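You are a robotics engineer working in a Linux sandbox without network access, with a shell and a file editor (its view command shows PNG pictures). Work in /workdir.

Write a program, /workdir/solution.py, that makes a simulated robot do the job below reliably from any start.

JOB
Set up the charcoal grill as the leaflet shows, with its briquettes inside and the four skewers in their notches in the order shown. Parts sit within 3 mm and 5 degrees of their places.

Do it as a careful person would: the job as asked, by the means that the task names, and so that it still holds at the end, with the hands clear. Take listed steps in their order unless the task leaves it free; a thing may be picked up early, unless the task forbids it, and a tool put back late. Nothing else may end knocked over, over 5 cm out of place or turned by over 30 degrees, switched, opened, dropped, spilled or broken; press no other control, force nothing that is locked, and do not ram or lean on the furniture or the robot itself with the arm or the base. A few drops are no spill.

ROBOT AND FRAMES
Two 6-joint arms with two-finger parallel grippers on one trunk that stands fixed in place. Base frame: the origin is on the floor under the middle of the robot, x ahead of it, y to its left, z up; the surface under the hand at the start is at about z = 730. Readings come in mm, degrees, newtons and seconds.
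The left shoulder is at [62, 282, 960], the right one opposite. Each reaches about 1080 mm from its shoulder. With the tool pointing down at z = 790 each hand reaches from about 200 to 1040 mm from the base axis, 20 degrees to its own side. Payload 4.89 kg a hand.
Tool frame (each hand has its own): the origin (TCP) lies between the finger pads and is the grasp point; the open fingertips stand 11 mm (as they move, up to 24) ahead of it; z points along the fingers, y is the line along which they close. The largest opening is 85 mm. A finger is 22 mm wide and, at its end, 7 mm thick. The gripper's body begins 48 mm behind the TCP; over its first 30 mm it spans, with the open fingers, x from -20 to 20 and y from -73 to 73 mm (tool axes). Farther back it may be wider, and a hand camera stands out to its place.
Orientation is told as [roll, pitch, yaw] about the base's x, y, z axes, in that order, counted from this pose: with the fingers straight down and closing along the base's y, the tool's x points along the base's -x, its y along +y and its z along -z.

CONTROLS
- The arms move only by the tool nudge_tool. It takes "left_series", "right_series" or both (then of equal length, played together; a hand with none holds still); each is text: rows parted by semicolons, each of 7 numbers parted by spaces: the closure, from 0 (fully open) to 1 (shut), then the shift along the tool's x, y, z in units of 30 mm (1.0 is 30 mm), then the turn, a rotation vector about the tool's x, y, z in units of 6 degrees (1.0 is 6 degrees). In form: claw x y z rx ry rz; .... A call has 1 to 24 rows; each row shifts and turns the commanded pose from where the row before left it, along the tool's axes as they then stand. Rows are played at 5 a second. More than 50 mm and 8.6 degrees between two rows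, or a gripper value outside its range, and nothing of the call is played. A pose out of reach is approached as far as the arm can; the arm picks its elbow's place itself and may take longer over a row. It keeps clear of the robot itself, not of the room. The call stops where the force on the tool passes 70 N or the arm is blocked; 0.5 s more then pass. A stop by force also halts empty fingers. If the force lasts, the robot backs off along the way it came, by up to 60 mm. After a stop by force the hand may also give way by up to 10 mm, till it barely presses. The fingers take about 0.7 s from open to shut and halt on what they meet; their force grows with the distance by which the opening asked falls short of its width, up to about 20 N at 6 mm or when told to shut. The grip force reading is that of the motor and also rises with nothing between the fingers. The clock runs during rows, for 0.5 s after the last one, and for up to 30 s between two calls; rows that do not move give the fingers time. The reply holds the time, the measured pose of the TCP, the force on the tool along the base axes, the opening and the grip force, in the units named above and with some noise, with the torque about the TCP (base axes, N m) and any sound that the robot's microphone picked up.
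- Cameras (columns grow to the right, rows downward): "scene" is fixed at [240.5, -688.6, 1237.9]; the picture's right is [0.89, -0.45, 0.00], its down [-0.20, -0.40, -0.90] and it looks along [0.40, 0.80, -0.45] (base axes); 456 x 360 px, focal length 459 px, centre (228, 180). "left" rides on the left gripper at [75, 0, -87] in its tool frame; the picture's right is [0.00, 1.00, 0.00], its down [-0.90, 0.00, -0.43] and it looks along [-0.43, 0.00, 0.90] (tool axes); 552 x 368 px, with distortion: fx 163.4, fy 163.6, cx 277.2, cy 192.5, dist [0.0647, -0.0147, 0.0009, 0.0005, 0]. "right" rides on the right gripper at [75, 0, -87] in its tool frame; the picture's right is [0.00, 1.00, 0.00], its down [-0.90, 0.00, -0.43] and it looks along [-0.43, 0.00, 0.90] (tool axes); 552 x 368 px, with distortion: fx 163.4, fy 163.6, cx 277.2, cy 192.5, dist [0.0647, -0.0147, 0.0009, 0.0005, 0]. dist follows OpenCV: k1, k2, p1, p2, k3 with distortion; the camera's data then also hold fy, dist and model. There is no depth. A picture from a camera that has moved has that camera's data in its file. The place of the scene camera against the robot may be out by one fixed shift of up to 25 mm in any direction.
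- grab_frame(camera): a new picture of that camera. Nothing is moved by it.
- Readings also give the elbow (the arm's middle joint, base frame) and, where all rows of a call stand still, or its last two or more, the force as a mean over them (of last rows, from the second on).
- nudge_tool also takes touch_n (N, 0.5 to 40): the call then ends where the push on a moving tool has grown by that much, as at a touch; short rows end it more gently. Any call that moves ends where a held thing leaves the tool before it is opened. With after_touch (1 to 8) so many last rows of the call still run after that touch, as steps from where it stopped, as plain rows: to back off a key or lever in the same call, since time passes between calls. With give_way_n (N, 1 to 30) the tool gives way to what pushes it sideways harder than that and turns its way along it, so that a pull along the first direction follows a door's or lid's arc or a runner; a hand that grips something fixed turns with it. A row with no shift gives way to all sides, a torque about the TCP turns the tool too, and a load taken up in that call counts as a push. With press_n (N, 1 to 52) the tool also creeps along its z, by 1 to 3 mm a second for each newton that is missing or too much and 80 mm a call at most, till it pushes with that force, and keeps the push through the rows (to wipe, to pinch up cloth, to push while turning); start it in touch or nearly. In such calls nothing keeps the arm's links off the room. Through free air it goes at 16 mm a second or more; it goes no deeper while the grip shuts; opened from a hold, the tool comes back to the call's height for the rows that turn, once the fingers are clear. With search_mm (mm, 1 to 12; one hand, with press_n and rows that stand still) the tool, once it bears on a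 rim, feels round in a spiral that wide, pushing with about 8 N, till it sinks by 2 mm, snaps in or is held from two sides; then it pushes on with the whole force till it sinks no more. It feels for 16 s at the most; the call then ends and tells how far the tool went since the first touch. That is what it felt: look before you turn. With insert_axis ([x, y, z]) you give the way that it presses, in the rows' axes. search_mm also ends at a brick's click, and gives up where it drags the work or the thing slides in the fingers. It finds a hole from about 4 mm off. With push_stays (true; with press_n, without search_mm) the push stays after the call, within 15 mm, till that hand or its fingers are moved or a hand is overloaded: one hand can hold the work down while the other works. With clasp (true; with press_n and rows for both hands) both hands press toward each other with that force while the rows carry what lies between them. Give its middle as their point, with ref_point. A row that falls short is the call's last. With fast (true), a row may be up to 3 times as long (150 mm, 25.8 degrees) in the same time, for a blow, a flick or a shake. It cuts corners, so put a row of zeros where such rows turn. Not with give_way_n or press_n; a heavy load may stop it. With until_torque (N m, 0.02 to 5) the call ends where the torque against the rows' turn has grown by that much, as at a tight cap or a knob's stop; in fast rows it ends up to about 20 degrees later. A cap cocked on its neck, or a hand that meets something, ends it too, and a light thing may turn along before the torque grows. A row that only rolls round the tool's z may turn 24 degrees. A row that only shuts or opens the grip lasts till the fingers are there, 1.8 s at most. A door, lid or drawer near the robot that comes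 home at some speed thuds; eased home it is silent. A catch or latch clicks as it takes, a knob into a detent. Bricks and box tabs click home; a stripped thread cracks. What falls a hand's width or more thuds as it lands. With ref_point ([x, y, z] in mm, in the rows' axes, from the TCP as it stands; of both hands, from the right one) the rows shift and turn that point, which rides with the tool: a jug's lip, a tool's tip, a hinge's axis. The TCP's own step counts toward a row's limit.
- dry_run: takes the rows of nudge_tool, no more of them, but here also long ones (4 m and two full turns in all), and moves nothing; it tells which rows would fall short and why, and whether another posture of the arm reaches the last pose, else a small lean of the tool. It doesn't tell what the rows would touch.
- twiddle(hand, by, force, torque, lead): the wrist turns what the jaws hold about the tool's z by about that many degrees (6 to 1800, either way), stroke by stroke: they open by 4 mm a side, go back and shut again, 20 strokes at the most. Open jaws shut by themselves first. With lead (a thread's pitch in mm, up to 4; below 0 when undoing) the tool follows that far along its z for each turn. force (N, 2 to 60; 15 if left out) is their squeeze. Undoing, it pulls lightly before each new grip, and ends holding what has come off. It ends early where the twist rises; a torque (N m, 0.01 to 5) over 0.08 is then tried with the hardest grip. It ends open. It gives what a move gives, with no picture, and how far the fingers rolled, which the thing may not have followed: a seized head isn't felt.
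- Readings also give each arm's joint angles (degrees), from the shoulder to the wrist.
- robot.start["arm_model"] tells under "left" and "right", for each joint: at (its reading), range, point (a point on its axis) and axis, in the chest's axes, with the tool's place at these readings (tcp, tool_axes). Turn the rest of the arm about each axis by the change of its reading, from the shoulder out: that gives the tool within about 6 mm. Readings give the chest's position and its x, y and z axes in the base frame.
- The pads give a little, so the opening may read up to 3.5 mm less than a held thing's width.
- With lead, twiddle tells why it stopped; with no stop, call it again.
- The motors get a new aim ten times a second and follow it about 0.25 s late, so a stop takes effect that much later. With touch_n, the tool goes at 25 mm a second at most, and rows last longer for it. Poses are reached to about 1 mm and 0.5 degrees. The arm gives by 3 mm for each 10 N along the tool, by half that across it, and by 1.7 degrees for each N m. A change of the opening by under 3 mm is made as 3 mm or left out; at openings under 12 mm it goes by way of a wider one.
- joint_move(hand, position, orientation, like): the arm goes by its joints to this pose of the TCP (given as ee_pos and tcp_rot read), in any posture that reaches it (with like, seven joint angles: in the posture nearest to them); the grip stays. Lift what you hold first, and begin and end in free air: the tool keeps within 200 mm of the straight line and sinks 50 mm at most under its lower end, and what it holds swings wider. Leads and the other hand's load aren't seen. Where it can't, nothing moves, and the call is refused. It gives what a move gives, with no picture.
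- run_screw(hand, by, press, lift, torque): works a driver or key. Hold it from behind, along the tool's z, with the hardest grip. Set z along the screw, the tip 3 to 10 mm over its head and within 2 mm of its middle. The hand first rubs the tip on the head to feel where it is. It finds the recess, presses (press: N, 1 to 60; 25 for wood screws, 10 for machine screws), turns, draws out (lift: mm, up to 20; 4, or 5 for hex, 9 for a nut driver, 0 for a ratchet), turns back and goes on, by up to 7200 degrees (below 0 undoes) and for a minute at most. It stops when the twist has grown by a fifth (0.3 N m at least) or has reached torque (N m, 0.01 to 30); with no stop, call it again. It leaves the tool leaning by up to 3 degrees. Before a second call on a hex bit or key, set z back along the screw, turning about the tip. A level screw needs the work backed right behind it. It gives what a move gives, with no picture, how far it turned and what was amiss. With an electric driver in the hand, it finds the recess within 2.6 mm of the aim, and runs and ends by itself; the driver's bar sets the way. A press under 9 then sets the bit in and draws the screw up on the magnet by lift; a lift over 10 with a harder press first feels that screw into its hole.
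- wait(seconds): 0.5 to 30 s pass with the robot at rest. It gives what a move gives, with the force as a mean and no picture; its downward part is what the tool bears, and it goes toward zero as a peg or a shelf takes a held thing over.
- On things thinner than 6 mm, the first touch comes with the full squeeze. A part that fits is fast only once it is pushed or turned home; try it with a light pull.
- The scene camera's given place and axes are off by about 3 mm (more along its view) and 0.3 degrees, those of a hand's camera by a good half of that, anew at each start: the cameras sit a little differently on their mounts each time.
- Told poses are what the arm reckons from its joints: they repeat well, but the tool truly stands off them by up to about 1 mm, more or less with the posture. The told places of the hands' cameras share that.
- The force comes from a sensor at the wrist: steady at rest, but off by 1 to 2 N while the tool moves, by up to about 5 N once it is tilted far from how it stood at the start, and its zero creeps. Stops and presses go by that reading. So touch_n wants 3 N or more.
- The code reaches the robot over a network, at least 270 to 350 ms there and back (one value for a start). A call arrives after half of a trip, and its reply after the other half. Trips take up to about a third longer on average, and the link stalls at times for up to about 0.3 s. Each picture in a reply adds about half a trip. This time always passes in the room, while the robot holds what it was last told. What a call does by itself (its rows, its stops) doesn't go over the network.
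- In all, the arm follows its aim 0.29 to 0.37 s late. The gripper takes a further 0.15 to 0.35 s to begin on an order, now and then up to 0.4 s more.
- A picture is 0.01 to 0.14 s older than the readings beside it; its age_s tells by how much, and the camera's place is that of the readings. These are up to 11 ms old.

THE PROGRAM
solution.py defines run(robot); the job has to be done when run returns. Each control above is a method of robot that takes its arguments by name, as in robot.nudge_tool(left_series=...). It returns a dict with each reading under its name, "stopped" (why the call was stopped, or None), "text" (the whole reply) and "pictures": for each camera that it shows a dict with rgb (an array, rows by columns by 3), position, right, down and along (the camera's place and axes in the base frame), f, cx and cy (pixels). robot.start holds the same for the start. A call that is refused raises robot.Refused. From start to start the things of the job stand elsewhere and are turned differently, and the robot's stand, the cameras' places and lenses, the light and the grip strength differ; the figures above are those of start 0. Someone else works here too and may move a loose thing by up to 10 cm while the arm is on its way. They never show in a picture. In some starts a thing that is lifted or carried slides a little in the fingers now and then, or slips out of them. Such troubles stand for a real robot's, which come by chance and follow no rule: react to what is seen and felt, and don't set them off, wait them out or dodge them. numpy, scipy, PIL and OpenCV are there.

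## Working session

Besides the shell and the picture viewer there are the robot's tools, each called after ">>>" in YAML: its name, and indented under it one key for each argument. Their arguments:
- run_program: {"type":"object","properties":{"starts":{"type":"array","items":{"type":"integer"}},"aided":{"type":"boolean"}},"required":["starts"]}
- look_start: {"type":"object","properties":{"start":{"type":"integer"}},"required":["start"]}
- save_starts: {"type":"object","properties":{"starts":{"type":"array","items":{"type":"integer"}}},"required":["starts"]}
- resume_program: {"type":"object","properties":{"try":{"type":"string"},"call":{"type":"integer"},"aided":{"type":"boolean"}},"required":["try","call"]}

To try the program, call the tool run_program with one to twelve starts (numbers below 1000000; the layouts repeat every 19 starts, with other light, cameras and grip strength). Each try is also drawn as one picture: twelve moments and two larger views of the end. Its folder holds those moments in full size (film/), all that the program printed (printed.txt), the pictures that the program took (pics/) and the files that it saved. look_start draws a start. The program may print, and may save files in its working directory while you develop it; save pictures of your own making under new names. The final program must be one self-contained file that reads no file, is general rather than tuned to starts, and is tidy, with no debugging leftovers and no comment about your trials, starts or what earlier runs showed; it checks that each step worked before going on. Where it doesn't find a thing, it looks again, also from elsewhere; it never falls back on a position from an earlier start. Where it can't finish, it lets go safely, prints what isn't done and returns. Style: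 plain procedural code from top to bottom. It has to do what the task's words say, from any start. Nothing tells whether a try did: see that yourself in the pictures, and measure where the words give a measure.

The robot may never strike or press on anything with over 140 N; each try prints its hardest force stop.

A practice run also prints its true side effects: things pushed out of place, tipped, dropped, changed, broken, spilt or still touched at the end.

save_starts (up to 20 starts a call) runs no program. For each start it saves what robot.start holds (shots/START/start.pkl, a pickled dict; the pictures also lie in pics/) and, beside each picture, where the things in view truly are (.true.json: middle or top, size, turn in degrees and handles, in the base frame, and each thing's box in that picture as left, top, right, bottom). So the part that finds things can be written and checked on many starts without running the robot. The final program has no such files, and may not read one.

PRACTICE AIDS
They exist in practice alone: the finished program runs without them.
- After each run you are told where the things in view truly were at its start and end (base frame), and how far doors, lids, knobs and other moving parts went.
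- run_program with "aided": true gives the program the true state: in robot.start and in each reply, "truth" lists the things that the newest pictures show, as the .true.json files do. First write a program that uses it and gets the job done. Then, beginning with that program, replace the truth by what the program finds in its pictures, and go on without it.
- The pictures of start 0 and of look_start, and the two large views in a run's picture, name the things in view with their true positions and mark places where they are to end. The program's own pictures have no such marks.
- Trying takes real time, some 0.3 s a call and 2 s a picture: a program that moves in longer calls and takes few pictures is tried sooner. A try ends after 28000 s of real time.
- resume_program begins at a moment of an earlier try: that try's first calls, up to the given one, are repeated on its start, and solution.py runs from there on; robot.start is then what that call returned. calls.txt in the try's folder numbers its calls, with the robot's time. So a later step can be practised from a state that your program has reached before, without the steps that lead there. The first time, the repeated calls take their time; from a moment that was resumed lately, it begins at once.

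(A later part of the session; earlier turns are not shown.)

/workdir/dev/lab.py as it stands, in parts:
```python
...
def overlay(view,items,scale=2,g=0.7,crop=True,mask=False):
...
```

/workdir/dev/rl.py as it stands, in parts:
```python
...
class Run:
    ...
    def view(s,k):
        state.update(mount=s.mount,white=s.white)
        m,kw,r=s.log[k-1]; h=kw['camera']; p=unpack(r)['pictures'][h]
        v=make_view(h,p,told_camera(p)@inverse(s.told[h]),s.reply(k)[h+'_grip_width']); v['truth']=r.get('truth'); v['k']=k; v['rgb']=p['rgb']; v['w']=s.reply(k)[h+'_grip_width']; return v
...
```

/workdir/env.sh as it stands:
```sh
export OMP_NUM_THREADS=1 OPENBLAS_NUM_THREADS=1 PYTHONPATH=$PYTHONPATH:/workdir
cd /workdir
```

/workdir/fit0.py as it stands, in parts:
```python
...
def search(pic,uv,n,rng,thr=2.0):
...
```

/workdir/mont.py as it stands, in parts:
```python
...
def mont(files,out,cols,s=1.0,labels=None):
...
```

>>> run_program:
  starts: [20,22,24,26,29,32,34,36]
  aided: true

```text
start 20: the program ran to its end; ended at 866 s after 404 calls; force stops 0; side effects: none; picture: runs/008_start20/film.png
truly, at the start (base frame, mm): grill base middle [524.0, 126.0, 781.0], turned -94.0 degrees; ash pan middle [388.0, 311.0, 739.0], turned -88.0 degrees; fire grate middle [524.0, 391.0, 740.0], turned -116.0 degrees; charcoal briquette middle [679.0, 447.0, 742.0], turned -2.0 degrees; charcoal briquette middle [842.0, 513.0, 742.0], turned 119.0 degrees; charcoal briquette middle [689.0, 334.0, 742.0], turned 142.0 degrees; charcoal briquette middle [721.0, 261.0, 742.0], turned 90.0 degrees; charcoal briquette middle [783.0, 151.0, 742.0], turned 114.0 degrees; long clay wall middle [675.0, 110.0, 773.0], turned -90.0 degrees;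 short clay wall middle [635.0, 170.0, 773.0], turned -90.0 degrees; long clay wall middle [715.0, 110.0, 773.0], turned -90.0 degrees; short clay wall middle [635.0, 50.0, 773.0], turned -90.0 degrees; notched rail middle [634.0, -149.0, 739.0], turned -91.0 degrees; notched rail middle [689.0, -178.0, 739.0], turned -82.0 degrees; tomato skewer middle [495.0, -229.0, 758.0], turned -75.0 degrees; shallot skewer middle [463.0, -109.0, 758.0], turned -75.0 degrees
truly, at the end (base frame, mm): grill base middle [524.0, 126.0, 781.0], turned -94.0 degrees; ash pan middle [524.0, 126.0, 759.0], turned -93.0 degrees; fire grate middle [524.0, 127.0, 772.0], turned -93.0 degrees; charcoal briquette middle [679.0, 447.0, 742.0], turned -2.0 degrees; charcoal briquette middle [842.0, 513.0, 742.0], turned 119.0 degrees; charcoal briquette middle [689.0, 334.0, 742.0], turned 142.0 degrees; charcoal briquette middle [528.0, 189.0, 784.0], turned 86.0 degrees; charcoal briquette middle [785.0, 151.0, 742.0], turned 112.0 degrees; long clay wall middle [675.0, 110.0, 773.0], turned -90.0 degrees; short clay wall middle [635.0, 170.0, 773.0], turned -90.0 degrees; long clay wall middle [715.0, 110.0, 773.0], turned -90.0 degrees; short clay wall middle [635.0, 50.0, 773.0], turned -90.0 degrees; notched rail middle [634.0, -149.0, 739.0], turned -91.0 degrees; notched rail middle [689.0, -178.0, 739.0], turned -82.0 degrees; tomato skewer middle [495.0, -229.0, 758.0], turned -75.0 degrees; shallot skewer middle [463.0, -109.0, 758.0], turned -75.0 degrees
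Not done: the briquette would not go in

start 22: the program ran to its end; ended at 1081 s after 508 calls; force stops 0; side effects: gr chillis is still touched; picture: runs/008_start22/film.png
truly, at the start (base frame, mm): grill base middle [659.0, 151.0, 781.0], turned 82.0 degrees; ash pan middle [596.0, 406.0, 739.0], turned 90.0 degrees; fire grate middle [715.0, 389.0, 740.0], turned -98.0 degrees; charcoal briquette middle [843.0, 529.0, 742.0], turned 136.0 degrees; charcoal briquette middle [832.0, 382.0, 742.0], turned 102.0 degrees; charcoal briquette middle [956.0, 196.0, 742.0], turned -168.0 degrees; charcoal briquette middle [933.0, 395.0, 742.0], turned -100.0 degrees; charcoal briquette middle [991.0, 540.0, 742.0], turned -41.0 degrees; long clay wall middle [847.0, 200.0, 773.0], turned -93.0 degrees; short clay wall middle [810.0, 262.0, 773.0], turned -93.0 degrees; long clay wall middle [887.0, 198.0, 773.0], turned -93.0 degrees; short clay wall middle [804.0, 142.0, 773.0], turned -93.0 degrees; notched rail middle [819.0, -123.0, 739.0], turned -103.0 degrees; notched rail middle [974.0, -144.0, 739.0], turned -79.0 degrees; tomato skewer middle [664.0, -140.0, 758.0], turned -91.0 degrees; shallot skewer middle [666.0, -16.0, 758.0], turned -91.0 degrees
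truly, at the end (base frame, mm): grill base middle [659.0, 151.0, 781.0], turned 82.0 degrees; ash pan middle [659.0, 151.0, 759.0], turned 82.0 degrees; fire grate middle [660.0, 152.0, 772.0], turned -98.0 degrees; charcoal briquette middle [655.0, 120.0, 784.0], turned 81.0 degrees; charcoal briquette middle [651.0, 91.0, 784.0], turned 81.0 degrees; charcoal briquette middle [670.0, 213.0, 784.0], turned -99.0 degrees; charcoal briquette middle [665.0, 182.0, 784.0], turned -99.0 degrees; charcoal briquette middle [660.0, 151.0, 784.0], turned -98.0 degrees; long clay wall middle [710.0, 145.0, 785.0], turned -98.0 degrees; short clay wall middle [644.0, 52.0, 785.0], turned 171.0 degrees; long clay wall middle [611.0, 159.0, 785.0], turned -99.0 degrees; short clay wall middle [673.0, 250.0, 785.0], turned -9.0 degrees; notched rail middle [709.0, 144.0, 829.0], turned -98.0 degrees; notched rail middle [610.0, 158.0, 829.0], turned -98.0 degrees; tomato skewer middle [670.0, 216.0, 829.0], turned -98.0 degrees; shallot skewer middle [663.0, 173.0, 829.0], turned -99.0 degrees
Not done: the base is lost

start 24: the program ran to its end; ended at 117 s after 46 calls; force stops 0; side effects: none; picture: runs/008_start24/film.png
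truly, at the start (base frame, mm): grill base middle [625.0, 128.0, 781.0], turned -93.0 degrees; ash pan middle [512.0, 478.0, 739.0], turned 106.0 degrees; fire grate middle [665.0, 366.0, 740.0], turned -90.0 degrees; charcoal briquette middle [499.0, 263.0, 742.0], turned -137.0 degrees; charcoal briquette middle [846.0, 513.0, 742.0], turned -12.0 degrees; charcoal briquette middle [764.0, 464.0, 742.0], turned 161.0 degrees; charcoal briquette middle [652.0, 539.0, 742.0], turned 109.0 degrees; charcoal briquette middle [837.0, 364.0, 742.0], turned -33.0 degrees; long clay wall middle [803.0, 200.0, 773.0], turned -82.0 degrees; short clay wall middle [756.0, 254.0, 773.0], turned -82.0 degrees; long clay wall middle [843.0, 205.0, 773.0], turned -82.0 degrees; short clay wall middle [772.0, 135.0, 773.0], turned -82.0 degrees; notched rail middle [878.0, -145.0, 739.0], turned 98.0 degrees; notched rail middle [741.0, -131.0, 739.0], turned 128.0 degrees; tomato skewer middle [528.0, -182.0, 758.0], turned -95.0 degrees; shallot skewer middle [539.0, -58.0, 758.0], turned -95.0 degrees
truly, at the end (base frame, mm): grill base middle [625.0, 128.0, 781.0], turned -93.0 degrees; ash pan middle [722.0, 128.0, 791.0], turned 175.0 degrees; fire grate middle [665.0, 366.0, 740.0], turned -90.0 degrees; charcoal briquette middle [499.0, 263.0, 742.0], turned -137.0 degrees; charcoal briquette middle [846.0, 513.0, 742.0], turned -12.0 degrees; charcoal briquette middle [764.0, 464.0, 742.0], turned 161.0 degrees; charcoal briquette middle [652.0, 539.0, 742.0], turned 109.0 degrees; charcoal briquette middle [837.0, 364.0, 742.0], turned -33.0 degrees; long clay wall middle [803.0, 200.0, 773.0], turned -82.0 degrees; short clay wall middle [756.0, 254.0, 773.0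], turned -82.0 degrees; long clay wall middle [843.0, 205.0, 773.0], turned -82.0 degrees; short clay wall middle [779.0, 137.0, 773.0], turned -82.0 degrees; notched rail middle [878.0, -145.0, 739.0], turned 98.0 degrees; notched rail middle [741.0, -131.0, 739.0], turned 128.0 degrees; tomato skewer middle [528.0, -182.0, 758.0], turned -95.0 degrees; shallot skewer middle [539.0, -58.0, 758.0], turned -95.0 degrees
Not done: the base is lost

start 26: the program ran to its end; ended at 766 s after 363 calls; force stops 0; side effects: gr tomatos is still touched; picture: runs/008_start26/film.png
truly, at the start (base frame, mm): grill base middle [573.0, 115.0, 781.0], turned -121.0 degrees; ash pan middle [547.0, 395.0, 739.0], turned 82.0 degrees; fire grate middle [666.0, 347.0, 740.0], turned -90.0 degrees; charcoal briquette middle [824.0, 368.0, 742.0], turned 60.0 degrees; charcoal briquette middle [827.0, 471.0, 742.0], turned -98.0 degrees; charcoal briquette middle [864.0, 266.0, 742.0], turned -33.0 degrees; charcoal briquette middle [783.0, 541.0, 742.0], turned 126.0 degrees; charcoal briquette middle [709.0, 509.0, 742.0], turned 29.0 degrees; long clay wall middle [821.0, 95.0, 773.0], turned -93.0 degrees; short clay wall middle [784.0, 157.0, 773.0], turned -93.0 degrees; long clay wall middle [861.0, 93.0, 773.0], turned -93.0 degrees; short clay wall middle [778.0, 37.0, 773.0], turned -93.0 degrees; notched rail middle [731.0, -125.0, 739.0], turned -90.0 degrees; notched rail middle [819.0, -161.0, 739.0], turned 110.0 degrees; tomato skewer middle [602.0, -232.0, 758.0], turned -98.0 degrees; shallot skewer middle [619.0, -110.0, 758.0], turned -98.0 degrees
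truly, at the end (base frame, mm): grill base middle [573.0, 115.0, 781.0], turned -121.0 degrees; ash pan middle [573.0, 114.0, 759.0], turned 59.0 degrees; fire grate middle [573.0, 115.0, 772.0], turned -121.0 degrees; charcoal briquette middle [606.0, 167.0, 784.0], turned 59.0 degrees; charcoal briquette middle [589.0, 141.0, 784.0], turned -122.0 degrees; charcoal briquette middle [557.0, 89.0, 784.0], turned -122.0 degrees; charcoal briquette middle [573.0, 114.0, 784.0], turned 59.0 degrees; charcoal briquette middle [542.0, 62.0, 784.0], turned -121.0 degrees; long clay wall middle [616.0, 89.0, 785.0], turned -121.0 degrees; short clay wall middle [625.0, 201.0, 785.0], turned -31.0 degrees; long clay wall middle [530.0, 142.0, 785.0], turned -121.0 degrees; short clay wall middle [521.0, 30.0, 785.0], turned -32.0 degrees; notched rail middle [616.0, 89.0, 829.0], turned -121.0 degrees; notched rail middle [531.0, 141.0, 829.0], turned 59.0 degrees; tomato skewer middle [585.0, 116.0, 901.0], turned 90.0 degrees; shallot skewer middle [619.0, -110.0, 758.0], turned -98.0 degrees
Not done: the base is lost

start 29: the program ran to its end; ended at 838 s after 383 calls; force stops 0; side effects: none; picture: runs/008_start29/film.png
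truly, at the start (base frame, mm): grill base middle [618.0, 103.0, 781.0], turned -91.0 degrees; ash pan middle [511.0, 380.0, 739.0], turned 105.0 degrees; fire grate middle [696.0, 342.0, 740.0], turned -127.0 degrees; charcoal briquette middle [840.0, 431.0, 742.0], turned 142.0 degrees; charcoal briquette middle [893.0, 55.0, 742.0], turned 70.0 degrees; charcoal briquette middle [744.0, 535.0, 742.0], turned -134.0 degrees; charcoal briquette middle [620.0, 527.0, 742.0], turned -148.0 degrees; charcoal briquette middle [843.0, 346.0, 742.0], turned -102.0 degrees; long clay wall middle [777.0, 94.0, 773.0], turned -92.0 degrees; short clay wall middle [739.0, 155.0, 773.0], turned -92.0 degrees; long clay wall middle [817.0, 92.0, 773.0], turned -92.0 degrees; short clay wall middle [735.0, 35.0, 773.0], turned -92.0 degrees; notched rail middle [726.0, -190.0, 739.0], turned -109.0 degrees; notched rail middle [822.0, -217.0, 739.0], turned -102.0 degrees; tomato skewer middle [548.0, -194.0, 758.0], turned -86.0 degrees; shallot skewer middle [539.0, -70.0, 758.0], turned -86.0 degrees
truly, at the end (base frame, mm): grill base middle [618.0, 103.0, 781.0], turned -91.0 degrees; ash pan middle [619.0, 103.0, 759.0], turned 89.0 degrees; fire grate middle [618.0, 103.0, 772.0], turned -91.0 degrees; charcoal briquette middle [840.0, 431.0, 742.0], turned 142.0 degrees; charcoal briquette middle [892.0, 63.0, 742.0], turned 69.0 degrees; charcoal briquette middle [744.0, 535.0, 742.0], turned -134.0 degrees; charcoal briquette middle [620.0, 527.0, 742.0], turned -148.0 degrees; charcoal briquette middle [843.0, 346.0, 742.0], turned -102.0 degrees; long clay wall middle [777.0, 94.0, 773.0], turned -92.0 degrees; short clay wall middle [739.0, 155.0, 773.0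], turned -92.0 degrees; long clay wall middle [817.0, 92.0, 773.0], turned -92.0 degrees; short clay wall middle [735.0, 35.0, 773.0], turned -92.0 degrees; notched rail middle [726.0, -190.0, 739.0], turned -109.0 degrees; notched rail middle [822.0, -217.0, 739.0], turned -102.0 degrees; tomato skewer middle [548.0, -194.0, 758.0], turned -86.0 degrees; shallot skewer middle [539.0, -70.0, 758.0], turned -86.0 degrees
Not done: the briquette would not go in

start 32: the program ran to its end; ended at 123 s after 49 calls; force stops 0; side effects: gr pan is still touched; picture: runs/008_start32/film.png
truly, at the start (base frame, mm): grill base middle [613.0, 122.0, 781.0], turned -91.0 degrees; ash pan middle [541.0, 299.0, 739.0], turned -177.0 degrees; fire grate middle [659.0, 463.0, 740.0], turned 175.0 degrees; charcoal briquette middle [496.0, 208.0, 742.0], turned -81.0 degrees; charcoal briquette middle [883.0, 511.0, 742.0], turned 119.0 degrees; charcoal briquette middle [755.0, 316.0, 742.0], turned 59.0 degrees; charcoal briquette middle [884.0, 321.0, 742.0], turned 164.0 degrees; charcoal briquette middle [678.0, 302.0, 742.0], turned -120.0 degrees; long clay wall middle [805.0, 95.0, 773.0], turned -87.0 degrees; short clay wall middle [761.0, 152.0, 773.0], turned -87.0 degrees; long clay wall middle [845.0, 97.0, 773.0], turned -87.0 degrees; short clay wall middle [769.0, 32.0, 773.0], turned -87.0 degrees; notched rail middle [742.0, -183.0, 739.0], turned -87.0 degrees; notched rail middle [816.0, -227.0, 739.0], turned -98.0 degrees; tomato skewer middle [563.0, -192.0, 758.0], turned -96.0 degrees; shallot skewer middle [577.0, -68.0, 758.0], turned -96.0 degrees
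truly, at the end (base frame, mm): grill base middle [613.0, 122.0, 781.0], turned -91.0 degrees; ash pan middle [701.0, 120.0, 901.0], turned -180.0 degrees; fire grate middle [659.0, 463.0, 740.0], turned 175.0 degrees; charcoal briquette middle [496.0, 208.0, 742.0], turned -81.0 degrees; charcoal briquette middle [883.0, 511.0, 742.0], turned 119.0 degrees; charcoal briquette middle [755.0, 316.0, 742.0], turned 59.0 degrees; charcoal briquette middle [884.0, 321.0, 742.0], turned 164.0 degrees; charcoal briquette middle [678.0, 302.0, 742.0], turned -120.0 degrees; long clay wall middle [805.0, 95.0, 773.0], turned -87.0 degrees; short clay wall middle [761.0, 152.0, 773.0], turned -87.0 degrees; long clay wall middle [845.0, 97.0, 773.0], turned -87.0 degrees; short clay wall middle [769.0, 32.0, 773.0], turned -87.0 degrees; notched rail middle [742.0, -183.0, 739.0], turned -87.0 degrees; notched rail middle [816.0, -227.0, 739.0], turned -98.0 degrees; tomato skewer middle [563.0, -192.0, 758.0], turned -96.0 degrees; shallot skewer middle [577.0, -68.0, 758.0], turned -96.0 degrees
Not done: the base is lost

start 34: the program ran to its end; ended at 733 s after 333 calls; force stops 0; side effects: gr rail0 is still touched; picture: runs/008_start34/film.png
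truly, at the start (base frame, mm): grill base middle [586.0, 317.0, 781.0], turned -87.0 degrees; ash pan middle [545.0, 554.0, 739.0], turned -77.0 degrees; fire grate middle [697.0, 542.0, 740.0], turned -102.0 degrees; charcoal briquette middle [801.0, 496.0, 742.0], turned 86.0 degrees; charcoal briquette middle [725.0, 723.0, 742.0], turned 133.0 degrees; charcoal briquette middle [868.0, 538.0, 742.0], turned -12.0 degrees; charcoal briquette middle [594.0, 719.0, 742.0], turned -61.0 degrees; charcoal briquette middle [900.0, 700.0, 742.0], turned 167.0 degrees; long clay wall middle [761.0, 287.0, 773.0], turned -94.0 degrees; short clay wall middle [725.0, 349.0, 773.0], turned -94.0 degrees; long clay wall middle [801.0, 284.0, 773.0], turned -94.0 degrees; short clay wall middle [717.0, 230.0, 773.0], turned -94.0 degrees; notched rail middle [846.0, -5.0, 739.0], turned 168.0 degrees; notched rail middle [869.0, 176.0, 739.0], turned 93.0 degrees; tomato skewer middle [573.0, 23.0, 758.0], turned -93.0 degrees; shallot skewer middle [580.0, 147.0, 758.0], turned -93.0 degrees
truly, at the end (base frame, mm): grill base middle [586.0, 317.0, 781.0], turned -87.0 degrees; ash pan middle [586.0, 317.0, 759.0], turned -87.0 degrees; fire grate middle [586.0, 316.0, 772.0], turned -88.0 degrees; charcoal briquette middle [584.0, 378.0, 784.0], turned 92.0 degrees; charcoal briquette middle [586.0, 318.0, 784.0], turned 92.0 degrees; charcoal briquette middle [587.0, 284.0, 784.0], turned -88.0 degrees; charcoal briquette middle [585.0, 348.0, 784.0], turned -87.0 degrees; charcoal briquette middle [588.0, 255.0, 784.0], turned 92.0 degrees; long clay wall middle [635.0, 319.0, 785.0], turned -87.0 degrees; short clay wall middle [589.0, 218.0, 785.0], turned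 -178.0 degrees; long clay wall middle [535.0, 315.0, 785.0], turned -87.0 degrees; short clay wall middle [581.0, 417.0, 785.0], turned 3.0 degrees; notched rail middle [582.0, 315.0, 896.0], turned 180.0 degrees; notched rail middle [636.0, 319.0, 829.0], turned 92.0 degrees; tomato skewer middle [573.0, 23.0, 758.0], turned -93.0 degrees; shallot skewer middle [580.0, 147.0, 758.0], turned -93.0 degrees
Not done: the base is lost

start 36: the program ran to its end; ended at 846 s after 400 calls; force stops 0; side effects: gr garlics is still touched; picture: runs/008_start36/film.png
truly, at the start (base frame, mm): grill base middle [670.0, 107.0, 781.0], turned -89.0 degrees; ash pan middle [597.0, 405.0, 739.0], turned 75.0 degrees; fire grate middle [803.0, 499.0, 740.0], turned 151.0 degrees; charcoal briquette middle [710.0, 341.0, 742.0], turned -71.0 degrees; charcoal briquette middle [817.0, 326.0, 742.0], turned -126.0 degrees; charcoal briquette middle [700.0, 265.0, 742.0], turned -108.0 degrees; charcoal briquette middle [886.0, 350.0, 742.0], turned -174.0 degrees; long clay wall middle [825.0, 110.0, 773.0], turned -90.0 degrees; short clay wall middle [785.0, 170.0, 773.0], turned -90.0 degrees; long clay wall middle [865.0, 110.0, 773.0], turned -90.0 degrees; short clay wall middle [785.0, 50.0, 773.0], turned -90.0 degrees; notched rail middle [785.0, -145.0, 739.0], turned -90.0 degrees; notched rail middle [852.0, -174.0, 739.0], turned -84.0 degrees; tomato skewer middle [671.0, -193.0, 758.0], turned -92.0 degrees; shallot skewer middle [675.0, -69.0, 758.0], turned -92.0 degrees; garlic skewer middle [670.0, -256.0, 758.0], turned -92.0 degrees
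truly, at the end (base frame, mm): grill base middle [670.0, 107.0, 781.0], turned -89.0 degrees; ash pan middle [670.0, 107.0, 759.0], turned 92.0 degrees; fire grate middle [670.0, 107.0, 772.0], turned 91.0 degrees; charcoal briquette middle [668.0, 139.0, 784.0], turned -89.0 degrees; charcoal briquette middle [670.0, 107.0, 784.0], turned -89.0 degrees; charcoal briquette middle [668.0, 170.0, 784.0], turned -89.0 degrees; charcoal briquette middle [671.0, 45.0, 784.0], turned 91.0 degrees; charcoal briquette middle [671.0, 75.0, 784.0], turned 92.0 degrees; long clay wall middle [720.0, 107.0, 785.0], turned -89.0 degrees; short clay wall middle [673.0, 7.0, 785.0], turned -178.0 degrees; long clay wall middle [619.0, 105.0, 785.0], turned -88.0 degrees; short clay wall middle [666.0, 207.0, 785.0], turned 1.0 degrees; notched rail middle [620.0, 106.0, 829.0], turned -89.0 degrees; notched rail middle [719.0, 108.0, 829.0], turned -89.0 degrees; tomato skewer middle [668.0, 173.0, 829.0], turned -89.0 degrees; shallot skewer middle [669.0, 129.0, 829.0], turned -89.0 degrees
Not done: the base is lost
```

```bash
cd /workdir; tail -qn1 runs/008_*/log.txt; for s in 22 24 26 32 34 36; do echo "-- $s"; grep -B3 -A1 'FIND AGAIN' runs/008_start$s/log.txt | grep -v '  fit\|look' | cut -c1-150 | head -5; done; echo; grep -h 'call' runs/008_*/log.txt | grep -v 'TOUCH [0-9]* $' | cut -c1-250 | head; grep -h 'judge base' runs/008_*/log.txt | sed 's/.*\] \(0\...\) \(0\...\) ERR.*/\1 \2/' | awk '$1<0.56||$2<0.2' | tr '\n' ';'
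```

```text
[404 866s] real time 1029 cpu 54
[508 1081s] real time 1315 cpu 59
[46 117s] real time 207 cpu 33
[363 766s] real time 940 cpu 53
[383 838s] real time 976 cpu 49
[49 123s] real time 226 cpu 33
[333 732s] real time 880 cpu 49
[400 846s] real time 1033 cpu 52
-- 22
[372 809s]   judge rail d [1. 0.3 0.1 0. -0.1 -0. ] 0.86 1.00 ERR [0.5 -0.4 0.1] -0.1 tilt 0/0.1
[374 812s]   judge rail d [4.2 4.3 0.1 0. -0. 0.4] 0.29 0.99 ERR [-44.8 -13.5 0.1] 0.3 tilt 0/0.0
[374 812s] !! FIND AGAIN rail
--
[503 1069s]   HELD pepper True d [0.2 0.1 0.2 0. -0.1 0. ] w 3.3 nominal 
-- 24
[42 107s]   HELD pan True d [-0.6 -0.2 -0.3 0. 0.1 0.2] w 75.9 nominal ERR [1.5 -0.6 -1. ] -0.3 tilt 0/0.1
[42 107s]   judge base d [-0.4 -2.7 -0.3 0. -0. 2.4] 0.44 0.57 ERR [-0.5 -3.6 0.3] 2.3 tilt 0/0.1
[42 107s] !! FIND AGAIN base
-- 26
[81 182s]   judge briquette d [0.2 -0.2 -0.2 0. 0. -0.2] 0.94 0.97 ERR [0. 0.2 -0.5] 0.4 tilt 0/0.0
[83 185s]   judge briquette d [1.1 -2. 0. 0. 0. 0.9] 0.38 0.00 ERR [23.3 -74. -0.3] 2.3 tilt 0/0.0
[83 185s] !! FIND AGAIN briquette
--
[358 755s]   HELD tomato True d [-0.4 0.1 -0.3 -0. 0.2 0. ] w 3.6 nominal ERR [-0.7 -0.1 0.5] 0.4 tilt 23/0.4
-- 32
[45 113s]   HELD pan True d [0.4 -0.1 0.1 -0. -0.1 -0.2] w 76.0 nominal ERR [2. 1.2 0.7] 0.3 tilt 1/1.1
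[45 113s]   judge base d [0.5 0.2 0.5 0. 0. -0.1] 0.49 0.56 ERR [-1.6 -0.5 1.1] 0.3 tilt 0/0.0
[45 113s] !! FIND AGAIN base
-- 34
[329 725s]   HELD rail True d [-0.4 0. 0.1 -0.1 -0.2 0.1] w 4.0 nominal ERR [-0. 0.3 0.1] 0.2 tilt 0/0.2
[329 725s]   judge base d [0.8 -2.9 0. 0. 0.2 0.3] 0.54 0.14 ERR [0.3 -0.3 0.6] -0.5 tilt 0/0.2
[329 725s] !! FIND AGAIN base
-- 36
[396 839s]   HELD garlic True d [0.1 -0.1 0.2 0. 0.1 0. ] w 3.6 nominal 
[396 839s]   judge base d [0.3 0.7 -0.5 0. 0.1 -0.1] 0.50 0.16 ERR [-0.3 0.2 0.1] 0.3 tilt 0/0.1
[396 839s] !! FIND AGAIN base

[208 448s]    call left {} [986.5, 535.1, 785.0] F [0.4, -0.1, 0.1] w 0.0 stopped in row 5 (left hand): the held thing left the tool; the commanded pose is now the measured one 
[45 113s]    call left {} [715.9, 128.3, 920.5] F [0.2, -0.3, 0.1] w 65.7 stopped in row 8 (left hand): the held thing left the tool; the commanded pose is now the measured one 
0.52 0.71;0.65 0.18;0.53 0.17;0.60 0.17;0.60 0.19;0.59 0.14;0.44 0.57;0.64 0.15;0.65 0.12;0.49 0.56;0.54 0.14;0.55 0.30;0.60 0.15;0.63 0.19;0.59 0.19;0.60 0.18;0.50 0.16;
```

```bash
cd /workdir && . ./env.sh && cat > dev/slides.py <<'EOF'
import sys,re,glob
for f in sorted(glob.glob('/workdir/runs/%s_*/log.txt'%sys.argv[1])):
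    L=open(f).read().split('\n'); n=0
    for i,l in enumerate(L):
        m=re.search(r'HELD (.*) (True|False) d \[(.*)\] w (\S+) nominal ERR \[(.*)\] (\S+) tilt (\S+)/(\S+)',l)
        if m:
            n+=1; e=[float(x) for x in m[5].split()]
            if max(map(abs,e))>2.2 or abs(float(m[6]))>2 or abs(float(m[7])-float(m[8]))>2 or m[2]=='False': print(f.split('/')[-2][4:],l.replace('HELD','')[:140])
    print(f.split('/')[-2],n,'held looks')
EOF
python dev/slides.py 008 | awk '{k=$1; c[k]++; if (c[k]<=14) print}'
```

```text
start20 [209 450s]    briquette True d [-0. -0.2 0.1 0.1 -0. -0. ] w 26.9 nominal ERR [-0.2 1.3 -2.4] 0.4 tilt 1/0.4
start20 [271 580s]    briquette True d [-0. 0.5 0.3 0. -0. -0. ] w 26.9 nominal ERR [-0.2 0.1 -2.4] 0.5 tilt 0/0.3
start20 [290 624s]    briquette True d [0. 0. 0.2 0.1 0. -0. ] w 26.9 nominal ERR [0.1 1.5 -2.6] 0.2 tilt 0/0.3
start20 [292 628s]    briquette True d [-0. -0.1 0.3 0.3 -0. -0. ] w 26.9 nominal ERR [0. 0.8 -2.7] 0.3 tilt 1/0.4
start20 [295 634s]    briquette True d [0. -0.2 0.1 0.1 0. -0. ] w 26.9 nominal ERR [0.2 1.7 -2.6] 0.3 tilt 0/0.4
start20 [299 641s]    briquette True d [-0.1 -0.2 0.2 0.2 -0. 0. ] w 26.9 nominal ERR [0.2 1.7 -2.3] -0.2 tilt 0/0.4
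start20 [302 645s]    briquette False d [0. -1.2 2. 0.1 -0. -0. ] w 26.9 nominal ERR [0.5 0.9 -1.7] 0.3 tilt 1/0.4
start20 [364 775s]    briquette True d [-0. -0.2 0.1 0. -0. -0. ] w 26.9 nominal ERR [-0.3 0.9 -2.3] 0.5 tilt 0/0.3
008_start20 59 held looks
start22 [110 248s]    briquette False d [-5. 0. 3.1 0.1 2.8 -0.1] w 56.1 nominal ERR [1.5 -1.1 0.1] -0.3 tilt 0/0.3
start22 [116 257s]    briquette False d [-6.7 0. 4.4 0. 3.5 -0. ] w 56.1 nominal ERR [1.4 -1.4 0.6] 0.2 tilt 0/0.6
start22 [190 410s]    briquette False d [-0.9 0. 9.4 0. -2.7 -0.2] w 56.1 nominal ERR [-0.3 0.2 -0.2] -0.2 tilt 0/0.1
start22 [288 624s]    short wall True d [0.1 0.2 -0.2 0. 0.3 0. ] w 9.9 nominal ERR [0.1 0.3 3.4] 0.5 tilt 0/0.4
start22 [291 627s]    short wall True d [0.2 0.3 -0.2 0. 0.3 0.1] w 9.9 nominal ERR [-0.3 0. 2.4] 0.5 tilt 5/5.3
start22 [433 934s]    tomato True d [0.4 0.1 -1.3 -0. 0.5 -0. ] w 3.6 nominal ERR [-0.8 -0. 0.7] 0.5 tilt 23/0.3
start22 [435 939s]    tomato True d [0.4 0.1 -0.7 -0. 0.3 0. ] w 3.6 nominal ERR [-1.5 -0.5 0.6] -0.5 tilt 23/0.5
start22 [438 943s]    tomato True d [0.4 0.2 -0.4 -0. 0.1 0.1] w 3.6 nominal ERR [-1.6 0.1 0.1] -0.5 tilt 23/0.5
start22 [454 974s]    shallot True d [0. 0.4 -0.6 -0. 0.2 0.2] w 3.3 nominal ERR [-1.7 -0.2 0.1] -0.4 tilt 23/0.1
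start22 [456 977s]    shallot True d [-0.3 0.2 -1.1 -0. 0.4 0. ] w 3.3 nominal ERR [-1.6 -0.7 0.4] 0.5 tilt 22/0.3
start22 [459 982s]    shallot True d [-0.3 0.2 -1.1 -0. 0.4 0. ] w 3.3 nominal ERR [-1.3 0.2 -0. ] -0.5 tilt 23/0.7
008_start22 58 held looks
008_start24 2 held looks
start26 [220 475s]    short wall False d [0.9 0.2 -5.3 0.2 -0.1 0.1] w 10.0 nominal ERR [-0.1 -0.5 0.2] 0.6 tilt 0/0.0
start26 [353 745s]    tomato True d [-0.3 -0. -1.3 -0. 0.5 -0.1] w 3.6 nominal ERR [-0.6 0.2 0.3] -0.5 tilt 23/0.1
start26 [355 750s]    tomato True d [-0.2 0.1 -0.7 -0. 0.3 0. ] w 3.6 nominal ERR [-0.8 0.2 0.3] 0.1 tilt 22/1.0
start26 [358 755s]    tomato True d [-0.4 0.1 -0.3 -0. 0.2 0. ] w 3.6 nominal ERR [-0.7 -0.1 0.5] 0.4 tilt 23/0.4
008_start26 45 held looks
start29 [40 103s]    pan True d [0.1 -0.3 -0.1 -0. -0.1 0.2] w 76.0 nominal ERR [3.1 1.2 -1. ] 0.1 tilt 0/0.5
start29 [42 107s]    pan True d [0.1 -0.1 0.3 -0. 0.1 -0.1] w 76.0 nominal ERR [3.1 0.7 -0.1] -0.2 tilt 1/0.1
start29 [45 115s]    pan True d [-0.1 -0.1 1. -0. 0.5 -0.1] w 76.0 nominal ERR [2.5 1.2 -0.6] -0.2 tilt 1/0.3
start29 [85 198s]    briquette True d [-0. -0.3 0.2 -0. -0. -0. ] w 26.1 nominal ERR [-0.7 -2. -0.3] -0.4 tilt 12/0.2
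start29 [88 205s]    briquette True d [-0. -0.1 0.1 0. -0. 0. ] w 26.1 nominal ERR [-0.7 -1.8 -0.9] -0.4 tilt 13/0.5
start29 [92 211s]    briquette True d [0. -0.2 0.1 -0. -0. -0. ] w 26.1 nominal ERR [-0.9 -1.8 -1. ] -0.4 tilt 12/0.4
start29 [95 215s]    briquette True d [-0. -0.4 0.2 -0. -0. -0. ] w 26.1 nominal ERR [-0.9 -1.3 -1.2] -0.4 tilt 12/0.2
start29 [209 462s]    briquette True d [-0. -0.2 0.1 0. 0. -0. ] w 26.5 nominal ERR [-0.5 -1. 0.1] 0.3 tilt 8/0.6
start29 [212 469s]    briquette True d [-0. 0.1 -0. -0. 0. 0. ] w 26.5 nominal ERR [-0.5 -0.6 0.4] -0.1 tilt 8/0.1
start29 [216 476s]    briquette True d [-0. -0.1 0.1 -0. 0. 0. ] w 26.5 nominal ERR [-0.5 -0.7 0.3] -0.2 tilt 8/0.4
start29 [219 480s]    briquette True d [-0. -0.3 0.2 -0. 0. 0. ] w 26.5 nominal ERR [-0.6 -1.6 -0.1] 0.4 tilt 8/0.1
start29 [269 591s]    briquette False d [-0.2 -1.9 -2.5 -9. 0. 0. ] w 26.9 nominal ERR [-0.5 -1.3 2.8] -0.4 tilt 9/0.3
start29 [271 595s]    briquette False d [-0.1 -2. -2.5 -9.2 0. 0. ] w 26.9 nominal ERR [-0.8 -1.3 3. ] -0.2 tilt 1/9.4
start29 [274 601s]    briquette False d [-0. -1.3 -2.3 -8.4 0. -0. ] w 26.9 nominal ERR [-1. -1.3 2.6] -0.2 tilt 1/9.0
008_start29 56 held looks
start32 [42 106s]    pan False d [1. -0.3 -0.8 -0.1 -1.1 -0.1] w 76.0 nominal ERR [1.6 0.8 1.3] 0.3 tilt 0/0.4
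008_start32 3 held looks
start34 [88 200s]    briquette True d [-0.8 0. -0.4 0. -0. -0. ] w 56.1 nominal ERR [2.3 0.7 1.2] -0.0 tilt 0/0.4
start34 [126 282s]    briquette True d [0.4 0. -0.3 0.1 -0. 0.1] w 56.1 nominal ERR [-2.6 -0.2 0.4] -0.2 tilt 1/0.0
start34 [131 293s]    briquette False d [-2.6 -0. 2.5 -0. 0.3 -0. ] w 56.1 nominal ERR [-1.9 -0.1 0.6] 0.3 tilt 1/0.2
start34 [135 301s]    briquette False d [-2.7 -0. 2.4 -0. 0.3 -0. ] w 56.1 nominal ERR [-1.9 -0.2 0.2] 0.3 tilt 1/0.4
start34 [237 527s]    short wall False d [1.1 -0. -2.2 -0. -0.4 -0. ] w 10.1 nominal ERR [0.9 -1.1 -0.3] 0.4 tilt 0/0.4
start34 [239 532s]    short wall False d [0.7 -0.3 -1.8 -0.1 -0.6 0.2] w 10.1 nominal ERR [0.7 0.3 -0.2] 0.5 tilt 6/5.9
start34 [242 537s]    short wall False d [0.9 -0.3 -1.8 -0.1 -0.7 0.2] w 10.1 nominal ERR [0.2 -0.3 0.5] 0.5 tilt 6/6.3
start34 [259 575s]    long wall True d [0.5 -0. -0.2 0. 0.2 -0.2] w 10.1 nominal ERR [-2.3 -0.3 -1.2] 0.1 tilt 0/0.4
start34 [261 578s]    long wall True d [0.4 0.1 -0.3 -0. 0.2 -0.1] w 10.1 nominal ERR [-2.5 -0.1 -1.7] -0.2 tilt 2/2.3
start34 [264 583s]    long wall True d [0.3 0.1 -0.3 -0. 0.2 -0.1] w 10.1 nominal ERR [-2.5 -0.5 -1.2] -0.2 tilt 2/2.4
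start34 [281 619s]    long wall True d [0.2 0. 0. -0. -0. -0.1] w 10.1 nominal ERR [-2.5 -1. -0.9] 0.4 tilt 0/0.4
start34 [283 623s]    long wall True d [0.1 0.1 -0.2 -0. 0.1 -0. ] w 10.1 nominal ERR [-2.6 -1. -0.4] 0.6 tilt 2/2.6
start34 [286 628s]    long wall True d [0.1 0. -0.3 -0. 0.2 -0.1] w 10.1 nominal ERR [-2.5 -1.1 -0.6] -0.4 tilt 2/2.4
008_start34 41 held looks
start36 [127 287s]    briquette False d [-0.7 -0. -1.9 -0. 0. 0. ] w 56.1 nominal ERR [1.3 -0.9 2.7] 0.3 tilt 0/0.4
start36 [213 468s]    short wall True d [-0.4 0.1 -0.1 0. 0. -0.1] w 9.9 nominal ERR [2.7 -0.3 0.2] -0.4 tilt 5/5.4
start36 [216 473s]    short wall True d [-0.4 0. -0.1 -0. 0. -0. ] w 9.9 nominal ERR [2.7 -0.3 0.9] -0.4 tilt 6/5.8
start36 [233 512s]    long wall False d [1.2 0.1 -17.9 -0. -3. -0.1] w 9.9 nominal ERR [1.3 -0.8 24.2] 0.4 tilt 0/0.4
start36 [235 515s]    long wall False d [-2.3 0.3 -10.2 -0.2 -1. -0.2] w 9.9 nominal ERR [1.7 -0.8 23.3] 0.3 tilt 6/5.6
start36 [238 521s]    long wall True d [0.3 0.2 -0.3 -0.1 -0.1 -0.4] w 9.9 nominal ERR [1.6 -0.4 24.1] 0.3 tilt 4/3.6
start36 [242 526s]    long wall True d [0.6 -0.1 -0. 0.1 0.1 -0. ] w 9.9 nominal ERR [2.4 -1.2 23.3] -0.2 tilt 5/2.6
start36 [245 530s]    long wall True d [0.4 0.3 0. -0.2 0.1 -0.2] w 9.9 nominal ERR [2.3 -0.8 23.2] -0.5 tilt 5/2.4
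start36 [290 621s]    long wall False d [-2.1 -0. -4.4 0. 0.5 -0.2] w 9.9 nominal ERR [2.3 -1.2 -0.1] 0.5 tilt 3/2.6
start36 [351 750s]    tomato True d [-0. 0. -0.7 -0. 0.3 -0. ] w 3.6 nominal ERR [0.1 -0.8 -0.3] 0.0 tilt 23/0.1
start36 [353 755s]    tomato True d [0. 0.1 -0.1 -0. 0.1 0. ] w 3.6 nominal ERR [-0.4 -0.5 0. ] -0.2 tilt 22/0.6
start36 [356 760s]    tomato True d [-0. 0.1 0.1 -0. -0. 0. ] w 3.6 nominal ERR [0.2 -1.2 -0.9] 0.3 tilt 23/0.2
start36 [372 790s]    shallot True d [0.4 0.4 -0.3 -0. 0.1 0.2] w 3.3 nominal ERR [-0.9 -0.3 -0.4] 0.1 tilt 24/0.4
start36 [374 794s]    shallot True d [0.1 0.1 -0.9 0. 0.3 0.1] w 3.3 nominal ERR [-0.9 -0.4 0.2] -0.6 tilt 24/0.5
008_start36 50 held looks
```

```bash
cd /workdir && grep -v '  fit\|look\|judge base' runs/008_start20/log.txt | sed -n '/install briq/,$p' | sed -n '14,42p' | cut -c1-135; echo; grep -v '  fit\|look\|judge base' runs/008_start36/log.txt | awk -F'[][ ]' '$2>=226 && $2<=268' | cut -c1-150; grep -v '  fit\|look\|judge base' runs/008_start22/log.txt | awk -F'[][ ]' '$2>=196 && $2<=218' | cut -c1-150
```

```text
[94 213s] plan briquette [783.9 151.4 729.7 0. 0. -65.7] left [0. 0. 27.5 0. 0. 90. ] to [-62.6 0. 180. ] 5.2
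[96 220s]   judge briquette d [0.1 -0.2 -0.3 0. -0. -0.6] 0.92 0.96 ERR [0.1 0.8 -0.6] -0.3 tilt 0/0.0
[98 223s]   judge briquette d [0.3 0. -0.9 -0. 0. 0.5] 0.92 0.93 ERR [0.4 0.9 -1.2] 0.1 tilt 0/0.0
[103 235s]  pick_up -> True
[104 235s]   HELD briquette True d [0. 0.3 0.1 0.1 -0. 0. ] w 26.9 nominal ERR [0.3 0.6 -1.9] 0.2 tilt 0/0.3
[106 239s]   HELD briquette True d [0. -0. 0.3 0.3 -0. -0. ] w 26.9 nominal ERR [-0.6 1.4 -1.5] -0.0 tilt 0/0.3
[109 246s]   HELD briquette True d [-0. -0. 0.2 0.2 -0. 0. ] w 26.9 nominal ERR [-0.4 1.1 -2.1] -0.0 tilt 0/0.4
[111 248s]    call left {'touch_n': 5} [520.1, 64.3, 805.9] F [0.5, 0.1, 1.2] w 26.9 TOUCH 9 
[113 252s]   HELD briquette True d [0. 0.1 0.3 0.3 -0. 0. ] w 26.9 nominal ERR [-0.6 0.8 -1.6] -0.0 tilt 0/0.5
[116 256s]   HELD briquette True d [-0. -0. 0.2 0.2 -0. 0. ] w 26.9 nominal ERR [0.2 1.3 -1.6] -0.5 tilt 0/0.4
[118 258s]    call left {'touch_n': 7} [519.6, 64.3, 805.9] F [0.5, -1.0, 1.0] w 26.9 TOUCH 10 
[119 262s]  insert -> blocked
[122 272s]    call left {'touch_n': 6} [784.1, 151.6, 755.8] F [0.0, -0.5, 0.8] w 26.9 TOUCH 11 
[122 275s]  let go at [41.9 -258.1 -0.6 0. -0.1 -152. ] F [0.0, -0.5, 0.8]
[125 281s]  set_down -> True
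[125 281s] plan briquette [783.9 151. 729.1 -0. 0. -65.9] left [0. 0. 27.5 0. 0. 90. ] to [-62.6 0. 180. ] 5.3
[127 284s]   judge briquette d [-0.3 0.1 -0.2 0. -0. -0.2] 0.89 0.96 ERR [0.1 1. -1.4] -0.0 tilt 0/0.0
[129 287s]   judge briquette d [-0.1 -0.1 -0.5 0. -0. 0.1] 0.93 0.93 ERR [0. 0.9 -1.7] 0.0 tilt 0/0.0
[134 299s]  pick_up -> True
[135 299s]   HELD briquette True d [-0. 0.4 -0.1 -0.1 0. -0. ] w 26.9 nominal ERR [-0.1 1.2 -1.7] 0.2 tilt 0/0.4
[137 303s]   HELD briquette True d [0. 0.2 0.2 -0.1 0. -0. ] w 26.9 nominal ERR [-0.3 0.6 -1. ] 0.4 tilt 1/0.3
[140 310s]   HELD briquette True d [-0.1 0.2 0.2 0. -0. -0.1] w 26.9 nominal ERR [0.1 1. -1.3] -0.1 tilt 0/0.2
[142 312s]    call left {'touch_n': 9} [519.4, 63.0, 805.7] F [0.0, -0.2, 0.8] w 26.9 TOUCH 11 
[144 316s]   HELD briquette True d [-0. 0.3 0.2 0. -0. -0.1] w 26.9 nominal ERR [-0.1 0.5 -1.3] 0.4 tilt 1/0.3
[147 320s]   HELD briquette True d [-0.1 0.2 0.3 0. -0. -0.1] w 26.9 nominal ERR [-0.1 0.5 -1.6] -0.1 tilt 1/0.3
[149 322s]    call left {'touch_n': 11} [519.6, 65.3, 805.7] F [0.8, -0.1, 0.7] w 26.9 TOUCH 12 
[150 327s]  insert -> blocked
[153 337s]    call left {'touch_n': 6} [783.9, 151.2, 756.5] F [0.3, -0.1, 0.7] w 26.9 TOUCH 11 
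[153 340s]  let go at [42. -257.9 0.1 -0.2 -0.3 -152.3] F [0.3, -0.1, 0.7]

[227 499s]   judge long wall d [-0.1 0. -0.7 -0. 0.1 0.1] 0.99 0.92 ERR [1.4 -1.3 -0.7] 0.1 tilt 0/0.1
[232 512s]  pick_up -> True
[233 512s]   HELD long wall False d [1.2 0.1 -17.9 -0. -3. -0.1] w 9.9 nominal ERR [1.3 -0.8 24.2] 0.4 tilt 0/0.4
[235 515s]   HELD long wall False d [-2.3 0.3 -10.2 -0.2 -1. -0.2] w 9.9 nominal ERR [1.7 -0.8 23.3] 0.3 tilt 6/5.6
[238 521s]   HELD long wall True d [0.3 0.2 -0.3 -0.1 -0.1 -0.4] w 9.9 nominal ERR [1.6 -0.4 24.1] 0.3 tilt 4/3.6
[240 523s]    call left {'touch_n': 5} [718.9, 105.2, 900.9] F [0.1, -2.8, -4.2] w 9.9 TOUCH 2 
[242 526s]   HELD long wall True d [0.6 -0.1 -0. 0.1 0.1 -0. ] w 9.9 nominal ERR [2.4 -1.2 23.3] -0.2 tilt 5/2.6
[244 528s]    call left {'touch_n': 6} [719.1, 105.5, 900.6] F [-0.1, -1.3, -2.2] w 9.9 TOUCH 3 
[245 530s]   HELD long wall True d [0.4 0.3 0. -0.2 0.1 -0.2] w 9.9 nominal ERR [2.3 -0.8 23.2] -0.5 tilt 5/2.4
[247 532s]    call left {'touch_n': 7} [718.7, 105.2, 900.0] F [0.8, -2.9, -2.7] w 9.9 TOUCH 3 
[248 535s]  insert -> blocked
[250 538s]    call left {'touch_n': 6} [823.6, 112.2, 830.7] F [-0.1, 0.4, -1.6] w 9.9 TOUCH 24 
[250 544s]  let go at [2.4 -156.1 35.1 0.1 0.5 178.8] F [-0.1, 0.4, -1.6]
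[253 549s]  set_down -> True
[253 549s] plan long wall [823.7 108.7 737.3 -0. 0.1 -89.9] left [0. 0. 65.5 0. 0. 0. ] to [0. -50. 180.] 3.1
[255 552s]   judge long wall d [-5.5 -0.6 -0.5 0. -0. -0.1] 1.00 0.86 ERR [0.9 -1.9 -1.2] 0.0 tilt 0/0.0
[257 554s]   judge long wall d [0. 0. -0.3 0. 0. 0.2] 0.96 0.93 ERR [0.9 -1.9 -1. ] 0.2 tilt 0/0.0
[262 567s]  pick_up -> True
[263 567s]   HELD long wall True d [-0.4 -0. 0.1 0. 0. 0.1] w 9.9 nominal ERR [1.9 -1.3 -1.1] -0.1 tilt 1/0.2
[265 570s]   HELD long wall True d [-0.1 0. 0.2 -0. 0.1 0. ] w 9.9 nominal ERR [1.6 -1.2 -0.6] 0.4 tilt 2/2.2
[268 575s]   HELD long wall True d [0. -0. -0. 0. -0.1 0.1] w 9.9 nominal ERR [1.4 -1. -1.4] 0.4 tilt 2/2.6
[198 429s]  insert -> in
[199 429s]   judge briquette d [-0. 0. 1.4 0.1 -0.3 -0. ] 0.64 0.81 ERR [-0.7 -0.1 0.2] 0.6 tilt 0/0.3
[199 429s] ==== install briquette
[199 429s] plan briquette [991.1 540.6 729.7 -0. -0. -40.3] left [-0. -8.1 30.2 0. -24. 90. ] to [956.1 428. -45. ] RELAY 7.9
[202 438s]   judge briquette d [0.7 0.5 -0.3 -0. 0. -0.3] 0.83 0.97 ERR [0.3 1. -0.6] 0.4 tilt 0/0.0
[204 441s]   judge briquette d [-0.1 0.2 -0.4 -0.1 -0. 0.1] 0.93 0.98 ERR [0.2 1.3 -0.7] 0.5 tilt 0/0.1
[208 448s]    call left {} [986.5, 535.1, 785.0] F [0.4, -0.1, 0.1] w 0.0 stopped in row 5 (left hand): the held thing left the tool; the commanded po
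[209 453s]  pick_up -> False
[209 453s] plan briquette [992. 540.8 729.6 -0.1 -0. -40.5] left [-0. -8.1 30.2 0. -24. 90. ] to [956.1 428. -45. ] RELAY 8.0
[211 456s]   judge briquette d [3.6 3.4 -0.3 -0. 0. -3.9] 0.82 0.98 ERR [0.6 0.7 -0.6] 0.6 tilt 0/0.0
[213 459s]   judge briquette d [-0. 0.1 -0.2 -0. -0. -0.1] 0.85 0.95 ERR [0.6 0.8 -0.5] 0.5 tilt 0/0.0
[218 471s]  pick_up -> True
```

```bash
cd /workdir && . ./env.sh && cat > t.py <<'EOF'
from dev.rl import *
I=[];Lb=[]
for s,k in [(24,42),(32,45),(34,329),(26,358),(22,503),(36,238)]:
    R=Run('008_start%d'%s); v=R.view(k); b=tr(v,'base'); I.append(overlay(v,[('base',b)],scale=1,g=0.6,crop=False,mask=True)); Lb.append('%d %d table %s'%(s,k,v['table']))
mont(I,'tmp/a.png',3,1.0,Lb)
EOF
python t.py
```

```text
(no output)
```

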